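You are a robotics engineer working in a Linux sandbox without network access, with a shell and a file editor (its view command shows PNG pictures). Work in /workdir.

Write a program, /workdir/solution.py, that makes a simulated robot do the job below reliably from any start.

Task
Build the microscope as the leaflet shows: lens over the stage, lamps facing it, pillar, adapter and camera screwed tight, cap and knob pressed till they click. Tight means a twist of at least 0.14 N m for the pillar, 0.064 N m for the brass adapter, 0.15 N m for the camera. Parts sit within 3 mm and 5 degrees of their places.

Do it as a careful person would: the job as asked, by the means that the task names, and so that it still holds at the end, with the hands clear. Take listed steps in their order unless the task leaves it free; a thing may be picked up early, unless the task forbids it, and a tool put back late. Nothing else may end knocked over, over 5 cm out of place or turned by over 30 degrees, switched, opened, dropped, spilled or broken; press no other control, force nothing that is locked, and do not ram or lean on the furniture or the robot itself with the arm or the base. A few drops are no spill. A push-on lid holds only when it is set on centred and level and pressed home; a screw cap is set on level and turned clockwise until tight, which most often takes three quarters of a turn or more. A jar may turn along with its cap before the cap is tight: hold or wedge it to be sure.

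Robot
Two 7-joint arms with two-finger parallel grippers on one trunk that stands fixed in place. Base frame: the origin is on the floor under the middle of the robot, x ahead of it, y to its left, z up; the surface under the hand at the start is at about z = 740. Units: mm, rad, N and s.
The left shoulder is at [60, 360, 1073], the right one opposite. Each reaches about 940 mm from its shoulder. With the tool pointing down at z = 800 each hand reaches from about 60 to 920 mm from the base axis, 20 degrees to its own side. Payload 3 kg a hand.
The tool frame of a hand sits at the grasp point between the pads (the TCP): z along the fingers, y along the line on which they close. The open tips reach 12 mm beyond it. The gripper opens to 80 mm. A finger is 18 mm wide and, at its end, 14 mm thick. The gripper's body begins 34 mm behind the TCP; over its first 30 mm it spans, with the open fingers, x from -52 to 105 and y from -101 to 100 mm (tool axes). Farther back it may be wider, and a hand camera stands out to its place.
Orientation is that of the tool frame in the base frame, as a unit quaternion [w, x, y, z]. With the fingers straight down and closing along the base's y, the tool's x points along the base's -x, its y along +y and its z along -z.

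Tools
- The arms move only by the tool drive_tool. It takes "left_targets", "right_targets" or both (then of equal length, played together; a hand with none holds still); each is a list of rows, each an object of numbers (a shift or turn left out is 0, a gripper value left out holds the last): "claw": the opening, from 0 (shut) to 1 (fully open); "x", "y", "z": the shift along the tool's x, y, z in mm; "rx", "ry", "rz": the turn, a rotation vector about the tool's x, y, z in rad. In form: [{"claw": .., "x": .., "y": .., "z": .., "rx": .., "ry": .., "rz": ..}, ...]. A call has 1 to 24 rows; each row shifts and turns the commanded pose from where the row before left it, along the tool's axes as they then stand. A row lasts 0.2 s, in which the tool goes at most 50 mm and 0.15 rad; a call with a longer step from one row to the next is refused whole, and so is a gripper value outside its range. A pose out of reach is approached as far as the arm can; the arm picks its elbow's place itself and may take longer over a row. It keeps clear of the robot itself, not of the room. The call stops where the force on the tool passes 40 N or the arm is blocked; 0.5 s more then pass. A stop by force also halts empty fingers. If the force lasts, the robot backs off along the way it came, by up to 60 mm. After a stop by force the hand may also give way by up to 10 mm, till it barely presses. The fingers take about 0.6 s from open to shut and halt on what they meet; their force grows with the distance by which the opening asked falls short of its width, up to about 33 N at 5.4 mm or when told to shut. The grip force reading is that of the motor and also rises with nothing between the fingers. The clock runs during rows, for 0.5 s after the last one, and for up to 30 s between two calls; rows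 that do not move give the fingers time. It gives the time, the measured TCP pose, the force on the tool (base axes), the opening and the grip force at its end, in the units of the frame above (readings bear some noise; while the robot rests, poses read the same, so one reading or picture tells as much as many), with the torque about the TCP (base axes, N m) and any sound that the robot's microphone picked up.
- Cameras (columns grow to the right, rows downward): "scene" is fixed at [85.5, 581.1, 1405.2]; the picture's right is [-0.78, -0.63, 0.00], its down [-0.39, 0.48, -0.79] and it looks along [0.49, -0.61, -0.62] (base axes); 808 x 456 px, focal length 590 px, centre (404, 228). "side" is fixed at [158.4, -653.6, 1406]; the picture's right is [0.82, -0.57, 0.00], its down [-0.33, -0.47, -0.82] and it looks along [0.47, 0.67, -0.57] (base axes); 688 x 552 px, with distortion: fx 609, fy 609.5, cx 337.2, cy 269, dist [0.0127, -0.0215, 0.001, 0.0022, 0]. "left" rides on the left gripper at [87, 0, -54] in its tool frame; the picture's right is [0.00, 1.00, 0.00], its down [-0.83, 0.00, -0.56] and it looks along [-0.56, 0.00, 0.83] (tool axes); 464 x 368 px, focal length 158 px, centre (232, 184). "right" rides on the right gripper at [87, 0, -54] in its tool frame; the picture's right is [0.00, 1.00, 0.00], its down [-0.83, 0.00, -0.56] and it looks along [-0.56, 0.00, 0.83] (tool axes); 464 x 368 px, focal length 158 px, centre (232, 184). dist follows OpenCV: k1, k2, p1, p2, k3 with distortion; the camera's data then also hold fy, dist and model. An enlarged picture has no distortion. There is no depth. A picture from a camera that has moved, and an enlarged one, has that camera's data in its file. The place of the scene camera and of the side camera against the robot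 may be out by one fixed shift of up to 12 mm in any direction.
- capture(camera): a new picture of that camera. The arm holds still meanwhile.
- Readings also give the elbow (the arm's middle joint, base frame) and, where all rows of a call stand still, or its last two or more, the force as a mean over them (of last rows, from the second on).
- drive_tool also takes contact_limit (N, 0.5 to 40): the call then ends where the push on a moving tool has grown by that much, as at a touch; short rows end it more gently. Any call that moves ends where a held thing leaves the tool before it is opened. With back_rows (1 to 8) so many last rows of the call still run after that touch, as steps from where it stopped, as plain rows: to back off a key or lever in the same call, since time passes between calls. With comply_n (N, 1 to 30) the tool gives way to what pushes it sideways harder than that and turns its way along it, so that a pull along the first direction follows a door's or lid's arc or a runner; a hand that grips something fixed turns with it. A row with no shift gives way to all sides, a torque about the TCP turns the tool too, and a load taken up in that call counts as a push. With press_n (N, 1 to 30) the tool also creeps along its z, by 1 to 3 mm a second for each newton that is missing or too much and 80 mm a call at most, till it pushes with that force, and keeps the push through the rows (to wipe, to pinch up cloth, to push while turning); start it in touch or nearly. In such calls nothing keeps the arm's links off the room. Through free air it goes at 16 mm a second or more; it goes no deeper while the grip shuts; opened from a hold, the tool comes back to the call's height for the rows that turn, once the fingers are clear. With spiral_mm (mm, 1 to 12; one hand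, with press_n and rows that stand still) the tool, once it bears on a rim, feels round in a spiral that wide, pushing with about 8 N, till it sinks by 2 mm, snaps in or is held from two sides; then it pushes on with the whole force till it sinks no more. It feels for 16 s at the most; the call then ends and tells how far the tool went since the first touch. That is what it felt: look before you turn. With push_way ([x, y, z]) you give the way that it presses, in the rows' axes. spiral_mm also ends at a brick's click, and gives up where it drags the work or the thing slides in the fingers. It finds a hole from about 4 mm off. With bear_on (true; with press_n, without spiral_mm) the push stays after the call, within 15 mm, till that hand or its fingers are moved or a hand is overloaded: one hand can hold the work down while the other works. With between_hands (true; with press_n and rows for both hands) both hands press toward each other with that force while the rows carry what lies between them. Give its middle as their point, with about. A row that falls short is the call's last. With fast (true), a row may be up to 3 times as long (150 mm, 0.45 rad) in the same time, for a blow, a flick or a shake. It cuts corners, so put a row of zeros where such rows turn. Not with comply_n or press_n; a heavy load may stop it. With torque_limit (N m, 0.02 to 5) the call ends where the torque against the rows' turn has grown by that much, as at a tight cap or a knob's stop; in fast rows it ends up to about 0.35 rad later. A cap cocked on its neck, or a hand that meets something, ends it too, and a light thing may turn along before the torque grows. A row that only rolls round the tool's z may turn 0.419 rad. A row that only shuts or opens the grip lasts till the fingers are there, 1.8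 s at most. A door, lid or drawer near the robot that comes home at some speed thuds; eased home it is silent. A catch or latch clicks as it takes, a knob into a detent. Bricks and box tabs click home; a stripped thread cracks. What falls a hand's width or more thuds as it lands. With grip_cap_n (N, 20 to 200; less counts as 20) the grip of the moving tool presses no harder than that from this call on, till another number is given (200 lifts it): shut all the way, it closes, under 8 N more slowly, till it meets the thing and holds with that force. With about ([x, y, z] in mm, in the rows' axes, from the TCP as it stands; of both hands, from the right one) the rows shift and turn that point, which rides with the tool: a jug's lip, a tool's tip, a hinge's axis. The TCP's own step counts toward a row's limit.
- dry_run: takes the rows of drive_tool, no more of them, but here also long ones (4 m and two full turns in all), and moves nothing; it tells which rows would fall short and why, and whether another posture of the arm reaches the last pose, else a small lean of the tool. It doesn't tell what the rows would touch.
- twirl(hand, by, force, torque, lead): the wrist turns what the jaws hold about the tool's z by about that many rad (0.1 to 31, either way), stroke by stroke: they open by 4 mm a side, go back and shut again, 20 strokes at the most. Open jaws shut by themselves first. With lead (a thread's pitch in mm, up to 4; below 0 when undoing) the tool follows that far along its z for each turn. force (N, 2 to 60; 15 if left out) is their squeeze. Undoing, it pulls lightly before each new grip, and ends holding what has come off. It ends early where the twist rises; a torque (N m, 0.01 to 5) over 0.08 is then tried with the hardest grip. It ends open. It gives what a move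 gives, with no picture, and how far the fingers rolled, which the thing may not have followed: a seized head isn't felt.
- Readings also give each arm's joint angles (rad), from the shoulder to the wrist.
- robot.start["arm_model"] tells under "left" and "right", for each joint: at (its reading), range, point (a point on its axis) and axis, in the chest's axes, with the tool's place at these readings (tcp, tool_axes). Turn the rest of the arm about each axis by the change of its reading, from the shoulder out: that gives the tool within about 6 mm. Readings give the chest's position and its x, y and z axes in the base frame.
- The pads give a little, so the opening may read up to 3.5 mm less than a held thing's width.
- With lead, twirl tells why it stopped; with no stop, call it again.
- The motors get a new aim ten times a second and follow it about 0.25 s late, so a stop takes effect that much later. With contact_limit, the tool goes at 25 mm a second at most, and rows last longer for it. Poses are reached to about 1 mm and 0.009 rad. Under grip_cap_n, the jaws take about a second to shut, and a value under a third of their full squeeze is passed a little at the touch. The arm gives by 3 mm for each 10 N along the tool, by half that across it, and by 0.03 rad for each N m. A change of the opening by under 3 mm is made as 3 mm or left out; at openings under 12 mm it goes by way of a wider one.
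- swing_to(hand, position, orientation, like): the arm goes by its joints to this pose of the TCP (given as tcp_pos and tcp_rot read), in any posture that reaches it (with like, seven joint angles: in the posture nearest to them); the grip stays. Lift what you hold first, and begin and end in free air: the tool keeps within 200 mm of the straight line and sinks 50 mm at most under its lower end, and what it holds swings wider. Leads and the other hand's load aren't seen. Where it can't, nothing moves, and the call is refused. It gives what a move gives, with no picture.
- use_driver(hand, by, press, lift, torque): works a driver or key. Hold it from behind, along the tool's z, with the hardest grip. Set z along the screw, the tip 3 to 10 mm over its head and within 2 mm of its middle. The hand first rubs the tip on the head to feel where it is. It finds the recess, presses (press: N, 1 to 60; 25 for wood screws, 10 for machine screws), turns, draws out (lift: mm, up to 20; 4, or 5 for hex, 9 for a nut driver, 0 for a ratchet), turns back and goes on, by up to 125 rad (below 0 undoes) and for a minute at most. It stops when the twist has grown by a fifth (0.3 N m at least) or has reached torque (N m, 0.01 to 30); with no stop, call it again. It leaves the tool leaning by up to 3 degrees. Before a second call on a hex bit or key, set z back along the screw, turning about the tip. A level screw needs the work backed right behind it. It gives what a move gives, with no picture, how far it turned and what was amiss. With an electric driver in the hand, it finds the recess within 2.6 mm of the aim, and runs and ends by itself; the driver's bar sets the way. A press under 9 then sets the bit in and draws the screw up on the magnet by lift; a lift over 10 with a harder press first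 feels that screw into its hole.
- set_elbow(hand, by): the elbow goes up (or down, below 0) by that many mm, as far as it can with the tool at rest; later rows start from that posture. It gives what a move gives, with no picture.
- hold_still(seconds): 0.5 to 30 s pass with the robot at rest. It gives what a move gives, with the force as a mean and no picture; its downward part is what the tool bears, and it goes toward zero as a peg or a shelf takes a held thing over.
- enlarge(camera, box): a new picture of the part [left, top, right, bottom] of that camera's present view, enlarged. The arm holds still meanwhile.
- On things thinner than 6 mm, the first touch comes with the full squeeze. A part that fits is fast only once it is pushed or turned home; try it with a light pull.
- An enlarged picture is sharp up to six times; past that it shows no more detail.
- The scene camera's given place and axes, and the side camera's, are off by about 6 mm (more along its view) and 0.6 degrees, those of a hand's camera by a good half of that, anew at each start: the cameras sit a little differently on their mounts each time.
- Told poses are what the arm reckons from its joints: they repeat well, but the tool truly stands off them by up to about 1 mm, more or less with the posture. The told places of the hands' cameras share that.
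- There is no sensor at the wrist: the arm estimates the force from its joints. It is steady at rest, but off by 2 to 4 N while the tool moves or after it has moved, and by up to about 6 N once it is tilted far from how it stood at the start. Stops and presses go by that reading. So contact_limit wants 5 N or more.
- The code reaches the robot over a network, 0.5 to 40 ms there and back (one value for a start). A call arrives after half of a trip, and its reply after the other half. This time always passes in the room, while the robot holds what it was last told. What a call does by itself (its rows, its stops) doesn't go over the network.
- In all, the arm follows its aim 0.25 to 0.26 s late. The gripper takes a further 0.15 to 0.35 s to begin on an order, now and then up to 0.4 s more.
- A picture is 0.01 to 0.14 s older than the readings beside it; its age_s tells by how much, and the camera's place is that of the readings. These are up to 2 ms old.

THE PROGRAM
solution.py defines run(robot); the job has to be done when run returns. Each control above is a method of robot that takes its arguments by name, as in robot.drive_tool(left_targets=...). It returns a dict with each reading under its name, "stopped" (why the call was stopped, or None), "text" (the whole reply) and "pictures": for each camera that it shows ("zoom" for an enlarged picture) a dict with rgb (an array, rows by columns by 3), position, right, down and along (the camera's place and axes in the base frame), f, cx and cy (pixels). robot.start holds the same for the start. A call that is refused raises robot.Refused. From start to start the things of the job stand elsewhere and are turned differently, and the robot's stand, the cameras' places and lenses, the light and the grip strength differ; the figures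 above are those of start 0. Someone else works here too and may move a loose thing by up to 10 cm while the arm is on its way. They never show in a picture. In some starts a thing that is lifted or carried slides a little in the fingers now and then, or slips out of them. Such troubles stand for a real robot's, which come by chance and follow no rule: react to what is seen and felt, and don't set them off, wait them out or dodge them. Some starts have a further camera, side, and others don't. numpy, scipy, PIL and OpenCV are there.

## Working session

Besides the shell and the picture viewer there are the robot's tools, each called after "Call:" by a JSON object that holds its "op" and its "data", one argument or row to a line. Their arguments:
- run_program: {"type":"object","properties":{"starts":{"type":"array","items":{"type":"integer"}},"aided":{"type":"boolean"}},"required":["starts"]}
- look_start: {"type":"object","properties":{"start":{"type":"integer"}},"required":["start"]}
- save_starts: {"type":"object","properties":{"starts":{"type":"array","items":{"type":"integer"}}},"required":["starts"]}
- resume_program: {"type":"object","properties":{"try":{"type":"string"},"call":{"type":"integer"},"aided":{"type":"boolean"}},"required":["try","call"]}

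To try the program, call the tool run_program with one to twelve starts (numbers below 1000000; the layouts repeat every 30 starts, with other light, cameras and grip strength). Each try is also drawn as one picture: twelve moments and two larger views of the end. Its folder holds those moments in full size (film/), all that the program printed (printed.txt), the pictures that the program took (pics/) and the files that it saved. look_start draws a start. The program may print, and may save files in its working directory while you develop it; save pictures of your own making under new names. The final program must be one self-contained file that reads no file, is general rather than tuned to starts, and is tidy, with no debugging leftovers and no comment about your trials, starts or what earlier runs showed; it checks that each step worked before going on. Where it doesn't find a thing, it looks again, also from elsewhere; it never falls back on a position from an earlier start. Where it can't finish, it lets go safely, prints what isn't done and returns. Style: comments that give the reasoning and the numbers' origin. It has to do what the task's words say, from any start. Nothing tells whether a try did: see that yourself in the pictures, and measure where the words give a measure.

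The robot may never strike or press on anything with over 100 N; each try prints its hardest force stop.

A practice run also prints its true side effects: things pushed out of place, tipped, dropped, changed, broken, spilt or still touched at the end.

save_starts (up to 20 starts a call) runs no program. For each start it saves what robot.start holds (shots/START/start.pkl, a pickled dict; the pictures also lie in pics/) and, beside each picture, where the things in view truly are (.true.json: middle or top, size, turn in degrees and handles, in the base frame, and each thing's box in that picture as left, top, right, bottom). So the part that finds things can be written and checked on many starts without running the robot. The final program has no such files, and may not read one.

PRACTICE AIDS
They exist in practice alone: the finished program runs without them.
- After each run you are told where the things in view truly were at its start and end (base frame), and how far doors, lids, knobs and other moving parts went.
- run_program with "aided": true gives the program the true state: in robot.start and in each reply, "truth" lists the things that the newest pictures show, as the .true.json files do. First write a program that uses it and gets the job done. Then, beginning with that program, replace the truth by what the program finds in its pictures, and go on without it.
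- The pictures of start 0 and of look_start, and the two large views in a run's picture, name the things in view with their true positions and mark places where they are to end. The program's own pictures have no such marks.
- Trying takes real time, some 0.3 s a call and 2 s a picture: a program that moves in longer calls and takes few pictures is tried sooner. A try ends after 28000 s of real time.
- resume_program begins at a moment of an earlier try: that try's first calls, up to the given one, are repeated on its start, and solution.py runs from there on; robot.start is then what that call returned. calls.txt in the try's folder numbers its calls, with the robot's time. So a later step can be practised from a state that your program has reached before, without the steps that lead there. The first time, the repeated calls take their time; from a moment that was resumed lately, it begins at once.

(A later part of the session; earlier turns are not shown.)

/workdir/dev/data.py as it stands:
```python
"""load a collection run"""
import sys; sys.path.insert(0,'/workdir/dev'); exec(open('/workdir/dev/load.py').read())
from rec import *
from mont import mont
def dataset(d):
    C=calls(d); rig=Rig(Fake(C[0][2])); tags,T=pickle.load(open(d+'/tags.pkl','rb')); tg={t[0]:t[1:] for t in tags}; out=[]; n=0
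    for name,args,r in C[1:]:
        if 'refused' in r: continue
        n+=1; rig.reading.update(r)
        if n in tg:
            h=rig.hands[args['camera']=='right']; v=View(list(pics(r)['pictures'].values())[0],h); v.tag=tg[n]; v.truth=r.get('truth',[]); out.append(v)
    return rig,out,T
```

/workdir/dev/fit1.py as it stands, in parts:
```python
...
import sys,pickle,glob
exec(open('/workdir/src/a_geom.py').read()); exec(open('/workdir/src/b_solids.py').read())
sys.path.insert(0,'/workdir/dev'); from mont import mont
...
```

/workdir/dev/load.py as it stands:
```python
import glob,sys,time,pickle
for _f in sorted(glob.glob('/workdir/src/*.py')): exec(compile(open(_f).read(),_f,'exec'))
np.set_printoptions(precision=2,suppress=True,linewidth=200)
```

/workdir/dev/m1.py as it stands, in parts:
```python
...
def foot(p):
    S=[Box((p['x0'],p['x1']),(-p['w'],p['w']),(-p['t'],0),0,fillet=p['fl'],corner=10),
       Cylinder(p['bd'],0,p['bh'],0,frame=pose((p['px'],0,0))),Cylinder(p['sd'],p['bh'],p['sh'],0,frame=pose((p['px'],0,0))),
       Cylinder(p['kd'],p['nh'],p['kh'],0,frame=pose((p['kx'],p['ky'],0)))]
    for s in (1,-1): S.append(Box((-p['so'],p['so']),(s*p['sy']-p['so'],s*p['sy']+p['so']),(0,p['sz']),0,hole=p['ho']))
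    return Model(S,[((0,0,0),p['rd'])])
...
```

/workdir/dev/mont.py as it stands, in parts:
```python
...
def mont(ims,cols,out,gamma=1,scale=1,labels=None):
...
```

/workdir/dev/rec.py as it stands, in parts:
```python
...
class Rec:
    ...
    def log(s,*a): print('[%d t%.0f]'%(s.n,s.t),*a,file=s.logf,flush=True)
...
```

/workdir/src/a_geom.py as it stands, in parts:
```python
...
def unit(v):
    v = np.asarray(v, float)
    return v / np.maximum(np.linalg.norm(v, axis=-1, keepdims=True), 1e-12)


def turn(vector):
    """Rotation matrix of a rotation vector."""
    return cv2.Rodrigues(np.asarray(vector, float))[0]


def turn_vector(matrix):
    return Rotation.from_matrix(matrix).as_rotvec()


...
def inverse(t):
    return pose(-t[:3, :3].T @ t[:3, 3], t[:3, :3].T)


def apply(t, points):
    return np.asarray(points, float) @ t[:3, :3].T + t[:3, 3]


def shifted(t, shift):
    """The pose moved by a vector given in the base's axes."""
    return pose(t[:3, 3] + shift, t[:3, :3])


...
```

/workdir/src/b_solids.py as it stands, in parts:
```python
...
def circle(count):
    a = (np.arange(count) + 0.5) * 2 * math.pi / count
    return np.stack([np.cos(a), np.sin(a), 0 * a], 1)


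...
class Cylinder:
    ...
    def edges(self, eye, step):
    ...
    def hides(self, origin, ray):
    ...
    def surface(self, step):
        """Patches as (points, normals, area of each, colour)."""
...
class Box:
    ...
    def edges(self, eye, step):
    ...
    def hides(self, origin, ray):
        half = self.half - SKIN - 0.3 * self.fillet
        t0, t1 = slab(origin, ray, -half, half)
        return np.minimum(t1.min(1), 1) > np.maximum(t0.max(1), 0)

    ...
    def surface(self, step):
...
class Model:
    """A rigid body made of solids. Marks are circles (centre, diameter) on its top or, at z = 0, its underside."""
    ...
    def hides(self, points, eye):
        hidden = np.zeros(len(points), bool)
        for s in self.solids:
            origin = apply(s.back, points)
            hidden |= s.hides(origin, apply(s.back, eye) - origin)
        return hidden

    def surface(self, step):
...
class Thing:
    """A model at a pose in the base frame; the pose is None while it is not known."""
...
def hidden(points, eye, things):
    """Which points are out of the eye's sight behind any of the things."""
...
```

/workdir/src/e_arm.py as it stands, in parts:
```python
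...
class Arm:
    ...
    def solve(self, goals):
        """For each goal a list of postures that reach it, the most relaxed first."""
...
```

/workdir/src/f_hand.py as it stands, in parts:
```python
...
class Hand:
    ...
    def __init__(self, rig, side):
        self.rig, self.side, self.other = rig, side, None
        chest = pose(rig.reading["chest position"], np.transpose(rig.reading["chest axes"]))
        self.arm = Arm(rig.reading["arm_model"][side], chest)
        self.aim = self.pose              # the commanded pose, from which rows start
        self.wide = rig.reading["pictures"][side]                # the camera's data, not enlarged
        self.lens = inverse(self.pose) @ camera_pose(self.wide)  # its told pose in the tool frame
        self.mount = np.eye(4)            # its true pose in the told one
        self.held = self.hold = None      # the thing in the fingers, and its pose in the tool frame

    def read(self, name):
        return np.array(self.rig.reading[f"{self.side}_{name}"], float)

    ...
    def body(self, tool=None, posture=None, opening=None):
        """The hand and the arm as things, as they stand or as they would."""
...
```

View /workdir/pics/a.png

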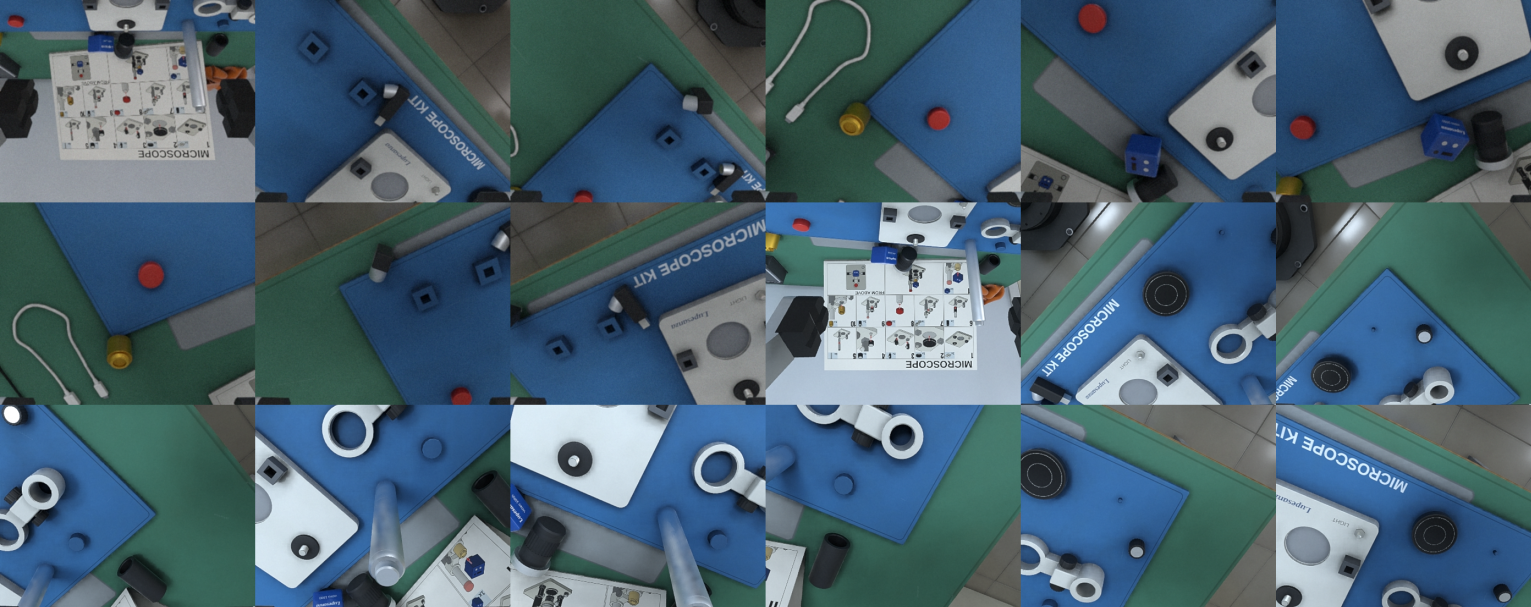

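```bash
cd /workdir; cat > src/d_vision.py <<'E'
# ----------------------------------------------------------------------------
# Pictures
# ----------------------------------------------------------------------------


def camera_pose(picture):
    axes = np.column_stack([picture["right"], picture["down"], picture["along"]])
    return pose(picture["position"], Rotation.from_matrix(axes).as_matrix())


class View:
    """A hand camera's picture, with the arms as they stood when it was taken."""

    def __init__(self, picture, hand):
        self.hand, self.told, self.rgb = hand, camera_pose(picture), picture["rgb"]
        self.f, self.centre = picture["f"], np.array([picture["cx"], picture["cy"]]) - 0.5
        self.size = np.array(self.rgb.shape[1::-1])
        self.arms = hand.body() + hand.other.body()
        self.smooth = cv2.GaussianBlur(self.rgb.astype(np.float32), (0, 0), 0.9)

    @property
    def pose(self):
        return self.told @ self.hand.mount

    @property
    def eye(self):
        return self.pose[:3, 3]

    def project(self, points):
        """Pixels and depths."""
        local = apply(inverse(self.pose), points)
        depth = np.maximum(local[..., 2:], 1.0)
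        return self.centre + self.f * local[..., :2] / depth, depth[..., 0]

    def inside(self, pixels, border=0):
        return ((pixels > border) & (pixels < self.size - 1 - border)).all(-1)

    def edges_near(self, thing, scenery, reach):
        """For the thing's edges in sight, the picture's edges within reach (mm) of them.

        Gives the points; for each the direction in which a shift shows, the gap in mm
        along it, and how clear the edge is (0 to 1); and which points are outline.
        """
        step = max(1.5, thing.model.radius / 25)
        points, tangents, shows, outline = thing.model.edges(apply(inverse(thing.pose), self.eye), step)
        points, tangents = apply(thing.pose, points), tangents @ thing.pose[:3, :3].T
        pixels, depth = self.project(points)
        shows &= self.inside(pixels, 4)
        shows[shows] = ~hidden(points[shows], self.eye, [t for t in scenery + self.arms if t is not thing])
        points, pixels, scale = points[shows], pixels[shows], self.f / depth[shows]
        if not len(points):
            return points, points, scale, scale, outline[shows]
        along = unit(self.project(points + 0.1 * tangents[shows])[0] - pixels)
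        across = along[:, ::-1] * [-1, 1]
        half = int(np.clip(math.ceil(reach * np.median(scale)), 2, 40))
        offsets = np.arange(-half - 2, half + 3)
        grid = (pixels[:, None, None] + np.arange(-2, 3)[:, None, None] * along[:, None, None]
                + offsets[:, None] * across[:, None, None]).astype(np.float32).reshape(len(points), -1, 2)
        profile = cv2.remap(self.smooth, grid, None, cv2.INTER_LINEAR, borderMode=cv2.BORDER_REPLICATE)
        profile = profile.reshape(len(points), 5, -1, 3).mean(1)
        slope = np.linalg.norm(profile[:, 2:] - profile[:, :-2], axis=2) / 2
        before, here, after = slope[:, :-2], slope[:, 1:-1], slope[:, 2:]
        # Grain grows with the brightness, so an edge is judged against that.
        level = here / (1.2 + 0.02 * profile[:, 2:-2].mean(2))
        merit = (here >= before) * (here >= after) * np.sqrt(np.minimum(level, 6))
        merit *= np.exp(-(offsets[2:-2] / half) ** 2)
        pick = np.arange(len(points)), merit.argmax(1)
        a, b, c = before[pick], here[pick], after[pick]
        found = pick[1] - half + np.clip(0.5 * (a - c) / np.minimum(a - 2 * b + c, -1e-6), -0.5, 0.5)
        clarity = np.clip((level[pick] - 0.6) / 1.4, 0, 1) * (merit[pick] > 0)
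        ways = np.column_stack([across, -(across * (pixels - self.centre)).sum(1) / self.f]) @ self.pose[:3, :3].T
        return points, ways, found / scale, clarity, outline[shows]


POSTURE_ERROR = 0.5   # by how much an arm's told pose differs from posture to posture
EDGE_ERROR = 0.14     # of a thing's place in one picture; its samples are not independent


def fit_edges(thing, views, scenery, spread=(3.0, 0.15), reaches=(2.5, 1.8, 1.2, 0.9, 0.7), calibrate=False):
    """Move the thing till its edges meet those in the views (Gauss-Newton with robust weights).

    The spread (mm, rad) tells how far it is likely to be off. Each view may be shifted by its arm's
    error. With calibrate, the mounts of the cameras are found as well.
    """
    hands = sorted({view.hand for view in views}, key=lambda hand: hand.side) if calibrate else []
    sigmas = np.r_[np.repeat(spread, 3), [POSTURE_ERROR] * 3 * len(views), np.repeat((4, 0.01) * len(hands), 3)]
    state, first = np.zeros(len(sigmas)), thing.pose
    mounts, middle = [hand.mount for hand in hands], thing.middle
    for reach in reaches:
        rows, gaps, weights = [], [], []
        for i, view in enumerate(views):
            shift, told = slice(6 + 3 * i, 9 + 3 * i), view.told
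            view.told = shifted(told, state[shift])
            points, ways, gap, clarity, _ = view.edges_near(thing, scenery, reach)
            row = np.zeros((len(points), len(state)))
            row[:, :6], row[:, shift] = np.hstack([ways, np.cross(points - thing.middle, ways)]), -ways
            if calibrate:
                column = len(state) - 6 * (len(hands) - hands.index(view.hand))
                levers = np.cross(points - view.eye, ways)
                row[:, column:column + 6] = -np.hstack([ways @ view.pose[:3, :3], levers @ view.pose[:3, :3]])
            view.told = told
            rows.append(row)
            gaps.append(gap)
            weights.append(clarity / max(len(points), 60) / EDGE_ERROR ** 2)
        rows, gaps, weights = np.vstack(rows), np.concatenate(gaps), np.concatenate(weights)
        step = np.zeros(len(state))
        for width in (1.0, 0.6, 0.45, 0.45):
            trust = weights / (1 + ((rows @ step - gaps) / (width * reach)) ** 2) ** 2
            step = np.linalg.solve(rows.T @ (rows * trust[:, None]) + np.diag(sigmas ** -2.0),
                                   rows.T @ (trust * gaps) - state / sigmas ** 2)
        state += step
        thing.pose = pose(middle + state[:3], turn(state[3:6])) @ shifted(first, -middle)
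        for hand, mount, change in zip(hands, mounts, state[6 + 3 * len(views):].reshape(-1, 6)):
            hand.mount = mount @ pose(change[:3], turn(change[3:]))
    fit_edges.state = state
    return float(trust.sum() * EDGE_ERROR ** 2 / len(views))
E
cat >> dev/data.py <<'E'
def overlay(v,things,scenery=(),gamma=0.7,col=(255,0,255),im=None):
    if im is None: im=np.ascontiguousarray((255*(v.rgb/255.)**gamma).astype('u1'))
    for t in things:
        P=v.edges_near(t,list(scenery),1)[0]
        for q in v.project(P)[0]: cv2.circle(im,(int(q[0]*16),int(q[1]*16)),12,col,-1,cv2.LINE_AA,4)
    return im
DS=sorted(glob.glob('/workdir/runs/025*')+glob.glob('/workdir/runs/026*'))
def truefoot(T):
    f=[t for t in T if t['name']=='microscope foot'][0]; return pose([f['centre'][0]-28,f['centre'][1],764])
E
cat > /tmp/t.py <<'E'
exec(open('dev/data.py').read())
for d in DS:
    rig,V,T=dataset(d); F=truefoot(T); foot=Thing('foot',FOOT,shifted(F,[4,-5,3])); vs=[v for v in V if v.tag[0]=='foot']; t0=time.time()
    s=fit_edges(foot,vs,[],(10,0.1),(14,10,7,5,3,2,1.5,1.2,1),True); st=fit_edges.state
    print(d[-2:],'%.2f'%s,(foot.pose-F)[:3,3],np.degrees(turn_vector(foot.pose[:3,:3])),*[np.r_[h.mount[:3,3],np.degrees(turn_vector(h.mount[:3,:3]))].round(1) for h in rig.hands],'shift rms',st[6:-12].reshape(-1,3).std(0),'%.1fs'%(time.time()-t0))
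E
python3 /tmp/t.py
```

```text
37 0.00 [ 4. -5.  3.] [0. 0. 0.] [0. 0. 0. 0. 0. 0.] [0. 0. 0. 0. 0. 0.] shift rms [0. 0. 0.] 0.3s
38 0.00 [ 4. -5.  3.] [0. 0. 0.] [0. 0. 0. 0. 0. 0.] [0. 0. 0. 0. 0. 0.] shift rms [0. 0. 0.] 0.3s
31 0.00 [ 4. -5.  3.] [0. 0. 0.] [0. 0. 0. 0. 0. 0.] [0. 0. 0. 0. 0. 0.] shift rms [0. 0. 0.] 0.3s
34 0.00 [ 4. -5.  3.] [0. 0. 0.] [0. 0. 0. 0. 0. 0.] [0. 0. 0. 0. 0. 0.] shift rms [0. 0. 0.] 0.3s
39 0.00 [ 4. -5.  3.] [0. 0. 0.] [0. 0. 0. 0. 0. 0.] [0. 0. 0. 0. 0. 0.] shift rms [0. 0. 0.] 0.3s
44 0.00 [ 4. -5.  3.] [0. 0. 0.] [0. 0. 0. 0. 0. 0.] [0. 0. 0. 0. 0. 0.] shift rms [0. 0. 0.] 0.3s
46 0.00 [ 4. -5.  3.] [0. 0. 0.] [0. 0. 0. 0. 0. 0.] [0. 0. 0. 0. 0. 0.] shift rms [0. 0. 0.] 0.3s
52 0.00 [ 4. -5.  3.] [0. 0. 0.] [0. 0. 0. 0. 0. 0.] [0. 0. 0. 0. 0. 0.] shift rms [0. 0. 0.] 0.3s
54 0.00 [ 4. -5.  3.] [0. 0. 0.] [0. 0. 0. 0. 0. 0.] [0. 0. 0. 0. 0. 0.] shift rms [0. 0. 0.] 0.3s
56 0.00 [ 4. -5.  3.] [0. 0. 0.] [0. 0. 0. 0. 0. 0.] [0. 0. 0. 0. 0. 0.] shift rms [0. 0. 0.] 0.3s
57 0.00 [ 4. -5.  3.] [0. 0. 0.] [0. 0. 0. 0. 0. 0.] [0. 0. 0. 0. 0. 0.] shift rms [0. 0. 0.] 0.4s
59 0.00 [ 4. -5.  3.] [0. 0. 0.] [0. 0. 0. 0. 0. 0.] [0. 0. 0. 0. 0. 0.] shift rms [0. 0. 0.] 0.4s
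```

```bash
cd /workdir; python3 - <<'E'
s=open('src/b_solids.py').read()
s=s.replace("""        hidden = np.zeros(len(points), bool)
        for s in self.solids:
            origin = apply(s.back, points)
            hidden |= s.hides(origin, apply(s.back, eye) - origin)
        return hidden
""","""        rays = eye - points - 20 * unit(eye - points)  # they end outside the camera's own housing
        return np.any([s.hides(apply(s.back, points), rays @ s.frame[:3, :3]) for s in self.solids], axis=0)
""")
open('src/b_solids.py','w').write(s)
E
python3 /tmp/t.py
```

```text
37 0.68 [-0.65 -0.62 -0.21] [-0.05 -0.05  0.09] [-1.5 -0.9  6.9 -0.1  0.   0. ] [ 2.7 -0.7 -2.2 -0.1  0.1  0.1] shift rms [0.18 0.2  0.14] 0.6s
38 0.70 [0.18 0.01 0.1 ] [-0.05  0.   -0.05] [ 3.   0.5  3.5 -0.1 -0.2 -0.1] [-0.3  2.3 -1.1 -0.1 -0.1  0.2] shift rms [0.13 0.17 0.23] 0.6s
31 0.70 [-1.55  0.52 -0.1 ] [ 0.1   0.08 -0.16] [ 1.3 -0.1 -2.5  0.3 -0.  -0.2] [-0.7 -0.1 -1.8  0.   0.3  0.1] shift rms [0.33 0.28 0.11] 0.6s
34 0.72 [-0.54  1.02 -0.9 ] [0.12 0.05 0.1 ] [ 1.1 -2.5 -3.1  0.3 -0.  -0.1] [ 2.3  5.5 -0.9  0.   0.   0.2] shift rms [0.15 0.18 0.11] 0.6s
39 0.73 [ 0.07 -0.24  0.54] [-0.04 -0.17  0.1 ] [0.6 0.4 1.8 0.4 0.2 0.1] [-3.4  2.5 -6.7  0.1 -0.2  0.3] shift rms [0.16 0.15 0.09] 0.6s
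44 0.76 [-0.51  0.52  1.23] [ 0.02 -0.11  0.04] [ 2.   0.6  4.5  0.1 -0.  -0.2] [ 1.3  0.  -1.  -0.1 -0.1  0.3] shift rms [0.2  0.19 0.06] 0.6s
46 0.74 [ 0.36 -0.78 -0.12] [-0.13 -0.04  0.05] [ 1.2  2.7  1.   0.2 -0.   0.1] [ 0.4 -2.4  0.7  0.  -0.1  0.1] shift rms [0.17 0.22 0.15] 0.6s
52 0.73 [ 0.54  0.08 -0.07] [ 0.03  0.   -0.12] [ 2.1 -1.3  3.7  0.1  0.1 -0.1] [ 0.1  0.3 -3.3 -0.4  0.3 -0. ] shift rms [0.13 0.09 0.08] 0.6s
54 0.76 [-0.05  0.47  0.12] [ 0.05 -0.06  0.16] [ 3.  -0.2 -9.8  0.1 -0.2  0. ] [-0.1 -0.5 -1.8  0.1 -0.3 -0. ] shift rms [0.12 0.13 0.06] 0.5s
56 0.69 [0.78 0.4  0.37] [ 0.04 -0.02 -0.12] [-0.8 -2.8 -1.4  0.3 -0.1 -0.2] [-2.  -1.4 -1.5 -0.   0.4  0.1] shift rms [0.28 0.22 0.13] 0.6s
57 0.77 [-0.04 -0.02 -0.07] [ 0.01  0.01 -0.  ] [-0.3 -4.4 -0.9  0.1 -0.  -0.1] [-0.4 -1.3 -6.8  0.3  0.1  0.1] shift rms [0.13 0.17 0.08] 0.6s
59 0.71 [-0.26  0.61  0.1 ] [ 0.07 -0.15  0.  ] [-1.8  3.2 -3.6  0.  -0.  -0. ] [-1.6 -0.2 -1.1  0.2 -0.1 -0.1] shift rms [0.13 0.11 0.07] 0.6s
```

```bash
cd /workdir; cat >> dev/data.py <<'E'
NAMES={'stage disc':DISC,'dimmer knob':KNOB,'pillar':PILLAR,'height sleeve':SLEEVE,'focus arm':FOCUS_ARM,'pillar cap':CAP,'zoom lens':LENS,'brass adapter':ADAPTER,'camera':CAMERA,'lamp':LAMP}
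def calibrated(d):
    rig,V,T=dataset(d); foot=Thing('foot',FOOT,truefoot(T)); fit_edges(foot,[v for v in V if v.tag[0]=='foot'],[],(10,0.1),(14,10,7,5,3,2,1.5,1.2,1),True)
    return rig,V,T,foot
E
cat > /tmp/t.py <<'E'
exec(open('dev/data.py').read())
S={}
def samp(v,th,others,name=None):
    P,N,A,Cc=th.model.surface(3.0 if th.model.radius<120 else 12.); P=apply(th.pose,P); N=N@th.pose[:3,:3].T
    uv,z=v.project(P); ok=v.inside(uv,3)&((N*unit(v.eye-P)).sum(1)>0.35); ok[ok]=~hidden(P[ok]+0.5*N[ok],v.eye,others+v.arms)
    return v.smooth[uv[ok,1].round().astype(int),uv[ok,0].round().astype(int)],Cc[ok]
for d in DS:
    rig,V,T,foot=calibrated(d); F=foot.pose; board=Thing('b',WORK_BOARD,F); mat=Thing('m',Model([Box((-170,215),(-360,360),(-25,-24),MAT)]),F)
    W={}
    for h in rig.hands:
        c=[]
        for v in V:
            if v.hand is h and v.tag[0]=='foot': x,k=samp(v,foot,[foot]); c.append(np.percentile(x[k==LIGHT],60,axis=0))
        W[h]=np.median(c,0); print(d[-2:],h.side,W[h].round(),'range',np.array(c)[:,1].round(),end=' | ')
    print()
    for v in V:
        if v.tag[0]=='survey':
            for th in (board,mat,foot):
                x,k=samp(v,th,[foot,board])
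                if th is foot: S.setdefault('foot',[]).append(x[k==LIGHT]/W[v.hand]); S.setdefault('socket',[]).append(x[k==BLACK]/W[v.hand])
                else: S.setdefault(th.name,[]).append(x/W[v.hand])
    for t in T:
        vs=[v for v in V if v.tag[0]==t['name'] and np.linalg.norm(np.array(v.tag[1])-t['centre'])<3]
        if t['name'] in NAMES and t['tilt']==0 and vs:
            m=NAMES[t['name']]; th=Thing('p',m,pose(t['centre'],turn(Z*(t['yaw']+(90 if m is FOCUS_ARM else 0))*DEG))@pose(-m.middle))
            s=fit_edges(th,vs,[foot,board])
            if s<0.4: continue
            for v in vs:
                x,k=samp(v,th,[th,foot])
                for c in set(k): S.setdefault(t['name']+str(c),[]).append(x[k==c]/W[v.hand])
S={k:np.vstack(v) for k,v in S.items()}; pickle.dump(S,open('/tmp/S.pkl','wb'))
for k,x in S.items():
    x=x+0.02; L=np.log(x); f=np.column_stack([L[:,0]-L[:,1],L[:,2]-L[:,1],x.max(1)])
    print('%-16s'%k,len(x),*[np.percentile(f[:,i],[5,25,50,75,95]).round(2) for i in range(3)])
E
python3 /tmp/t.py
```

```text
37 left [201. 197. 194.] range [161. 198. 181. 197. 201.] | 37 right [181. 178. 175.] range [183. 178. 188. 169. 175.] | 
38 left [168. 168. 168.] range [136. 168. 168. 161. 182.] | 38 right [213. 209. 205.] range [184. 222. 209. 214. 201.] | 
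31 left [167. 167. 165.] range [141. 155. 185. 167. 170.] | 31 right [156. 157. 155.] range [144. 161. 169. 157. 150.] | 
34 left [174. 176. 174.] range [160. 176. 176. 173. 179.] | 34 right [161. 164. 163.] range [162. 189. 164. 162. 165.] | 
39 left [179. 180. 173.] range [166. 172. 203. 180. 191.] | 39 right [157. 168. 173.] range [168. 174. 166. 154. 172.] | 
44 left [163. 169. 172.] range [143. 158. 186. 169. 178.] | 44 right [168. 177. 182.] range [167. 185. 177. 165. 187.] | 
46 left [169. 177. 180.] range [137. 182. 177. 176. 181.] | 46 right [142. 139. 136.] range [146. 133. 139. 139. 139.] | 
52 left [190. 204. 213.] range [170. 207. 200. 204. 206.] | 52 right [158. 160. 160.] range [146. 160. 178. 151. 161.] | 
54 left [185. 189. 190.] range [164. 171. 197. 189. 196.] | 54 right [163. 165. 167.] range [157. 186. 165. 172. 158.] | 
56 left [169. 163. 156.] range [151. 159. 169. 163. 183.] | 56 right [169. 170. 167.] range [167. 185. 175. 170. 170.] | 
57 left [161. 161. 160.] range [138. 157. 161. 174. 171.] | 57 right [180. 182. 181.] range [183. 187. 182. 174. 172.] | 
59 left [174. 169. 167.] range [131. 155. 169. 181. 179.] | 59 right [149. 143. 138.] range [137. 151. 149. 131. 143.] | 
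b                60883 [-0.61 -0.58 -0.56 -0.52 -0.02] [0.05 0.38 0.4  0.41 0.44] [0.31 0.61 0.7  0.77 0.87]
m                24434 [-0.51 -0.48 -0.45 -0.04 -0.02] [-0.18 -0.16 -0.14  0.04  0.07] [0.33 0.47 0.54 0.61 0.74]
foot             11095 [-0.04 -0.01 -0.    0.    0.01] [-0.01 -0.    0.    0.01  0.07] [0.58 0.86 0.99 1.06 1.14]
socket           1106 [-0.08 -0.05 -0.03 -0.02  0.  ] [0.01 0.05 0.07 0.08 0.14] [0.21 0.26 0.31 0.41 0.52]
stage disc0      7968 [-0.26 -0.04 -0.02 -0.01  0.01] [0.01 0.03 0.06 0.09 0.3 ] [0.14 0.2  0.24 0.34 0.65]
pillar1          9765 [-0.46 -0.29 -0.1  -0.04 -0.01] [0.   0.04 0.1  0.27 0.39] [0.51 0.61 0.68 0.74 0.89]
pillar cap2      1952 [0.69 0.95 1.07 1.13 1.24] [-0.15 -0.07 -0.05 -0.01  0.29] [0.31 0.56 0.72 0.78 0.86]
camera0          57 [-1.12 -0.98 -0.86 -0.75 -0.39] [0.56 0.66 0.78 0.82 0.86] [0.34 0.4  0.48 0.54 0.6 ]
camera4          7186 [-1.02 -0.78 -0.54 -0.43 -0.06] [0.12 0.58 0.66 0.75 0.85] [0.36 0.53 0.66 0.75 0.89]
height sleeve0   3297 [-0.45 -0.3  -0.21 -0.1  -0.01] [-0.06  0.04  0.12  0.27  0.39] [0.13 0.17 0.22 0.25 0.33]
focus arm0       1581 [-0.29 -0.17 -0.04 -0.02  0.01] [-0.01  0.04  0.07  0.2   0.31] [0.12 0.16 0.2  0.24 0.34]
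focus arm1       9063 [-0.06 -0.01 -0.    0.    0.01] [-0.02 -0.01 -0.    0.01  0.08] [0.36 0.66 0.8  0.89 1.03]
dimmer knob0     1299 [-0.25 -0.16 -0.04 -0.02 -0.  ] [0.01 0.04 0.06 0.2  0.29] [0.14 0.17 0.22 0.84 1.26]
dimmer knob1     416 [-0.03 -0.02 -0.02 -0.01 -0.  ] [0.01 0.04 0.04 0.05 0.06] [0.75 0.84 0.89 0.95 1.45]
brass adapter3   2179 [-0.19 -0.1   0.21  0.26  0.35] [-1.47 -1.2  -1.08 -1.   -0.55] [0.24 0.33 0.7  0.84 1.1 ]
lamp0            870 [-0.25 -0.18 -0.09 -0.03  0.  ] [-0.03  0.02  0.06  0.1   0.26] [0.11 0.15 0.2  0.24 0.32]
lamp1            319 [-0.47 -0.12 -0.04 -0.02  0.  ] [-0.15  0.02  0.05  0.06  0.34] [0.2  0.66 0.8  0.91 1.16]
zoom lens0       1799 [-0.48 -0.25 -0.11 -0.07 -0.02] [0.05 0.11 0.14 0.28 0.42] [0.12 0.16 0.19 0.22 0.37]
zoom lens1       3055 [-0.37 -0.07 -0.02 -0.01  0.01] [-0.02  0.02  0.04  0.07  0.34] [0.21 0.67 0.78 0.86 0.97]
```

```bash
cd /workdir; cat > /tmp/t.py <<'E'
exec(open('dev/data.py').read())
out=[]
for d in (DS[7],DS[3]):
    rig,V,T,foot=calibrated(d); res=1.0
    xs,ys=np.arange(-260,420,res),np.arange(-470,470,res); P=np.stack(np.meshgrid(xs,ys,[-24.],indexing='ij'),-1)[:,:,0]; W=apply(foot.pose,P); st=[]
    for v in V:
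        if v.tag[0] in('survey','over'):
            uv,z=v.project(W); im=cv2.remap(v.rgb,uv.astype('f4'),None,cv2.INTER_LINEAR).astype('f4'); im[~v.inside(uv)]=np.nan; st.append(im)
    im=np.nan_to_num(np.nanmedian(st,0)).astype('u1'); im=np.ascontiguousarray((255*(im/255.)**0.7).astype('u1'))
    for x in range(-250,420,50): cv2.line(im,(0,int(x+260)),(940,int(x+260)),(255,255,0) if x else (255,0,0),1); cv2.putText(im,str(x),(0,x+258),0,0.35,(255,0,255))
    for y in range(-450,470,50): cv2.line(im,(int(y+470),0),(int(y+470),680),(255,255,0) if y else (255,0,0),1); cv2.putText(im,str(y),(y+471,25),0,0.35,(255,0,255))
    out.append(im)
mont(out[:1],1,'pics/a.png')
E
python3 /tmp/t.py 2>&1 | grep -v -i warn
```

```text
(no output)
```

View /workdir/pics/a.png

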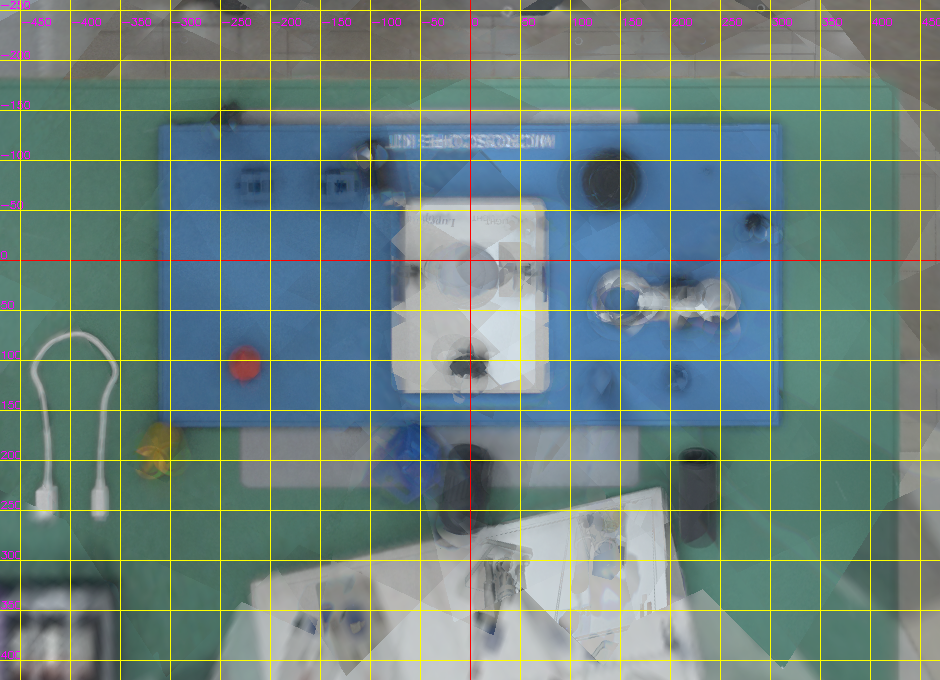

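```bash
cd /workdir; sed -i 's/for d in (DS\[7\],DS\[3\])/for d in (DS[2],DS[5],DS[8],DS[10])/; s/mont(out\[:1\],1,.pics\/a.png.)/mont(out,2,"pics\/a.png",scale=0.55)/' /tmp/t.py; python3 /tmp/t.py 2>&1 | grep -v -i warn
```

```text
(no output)
```

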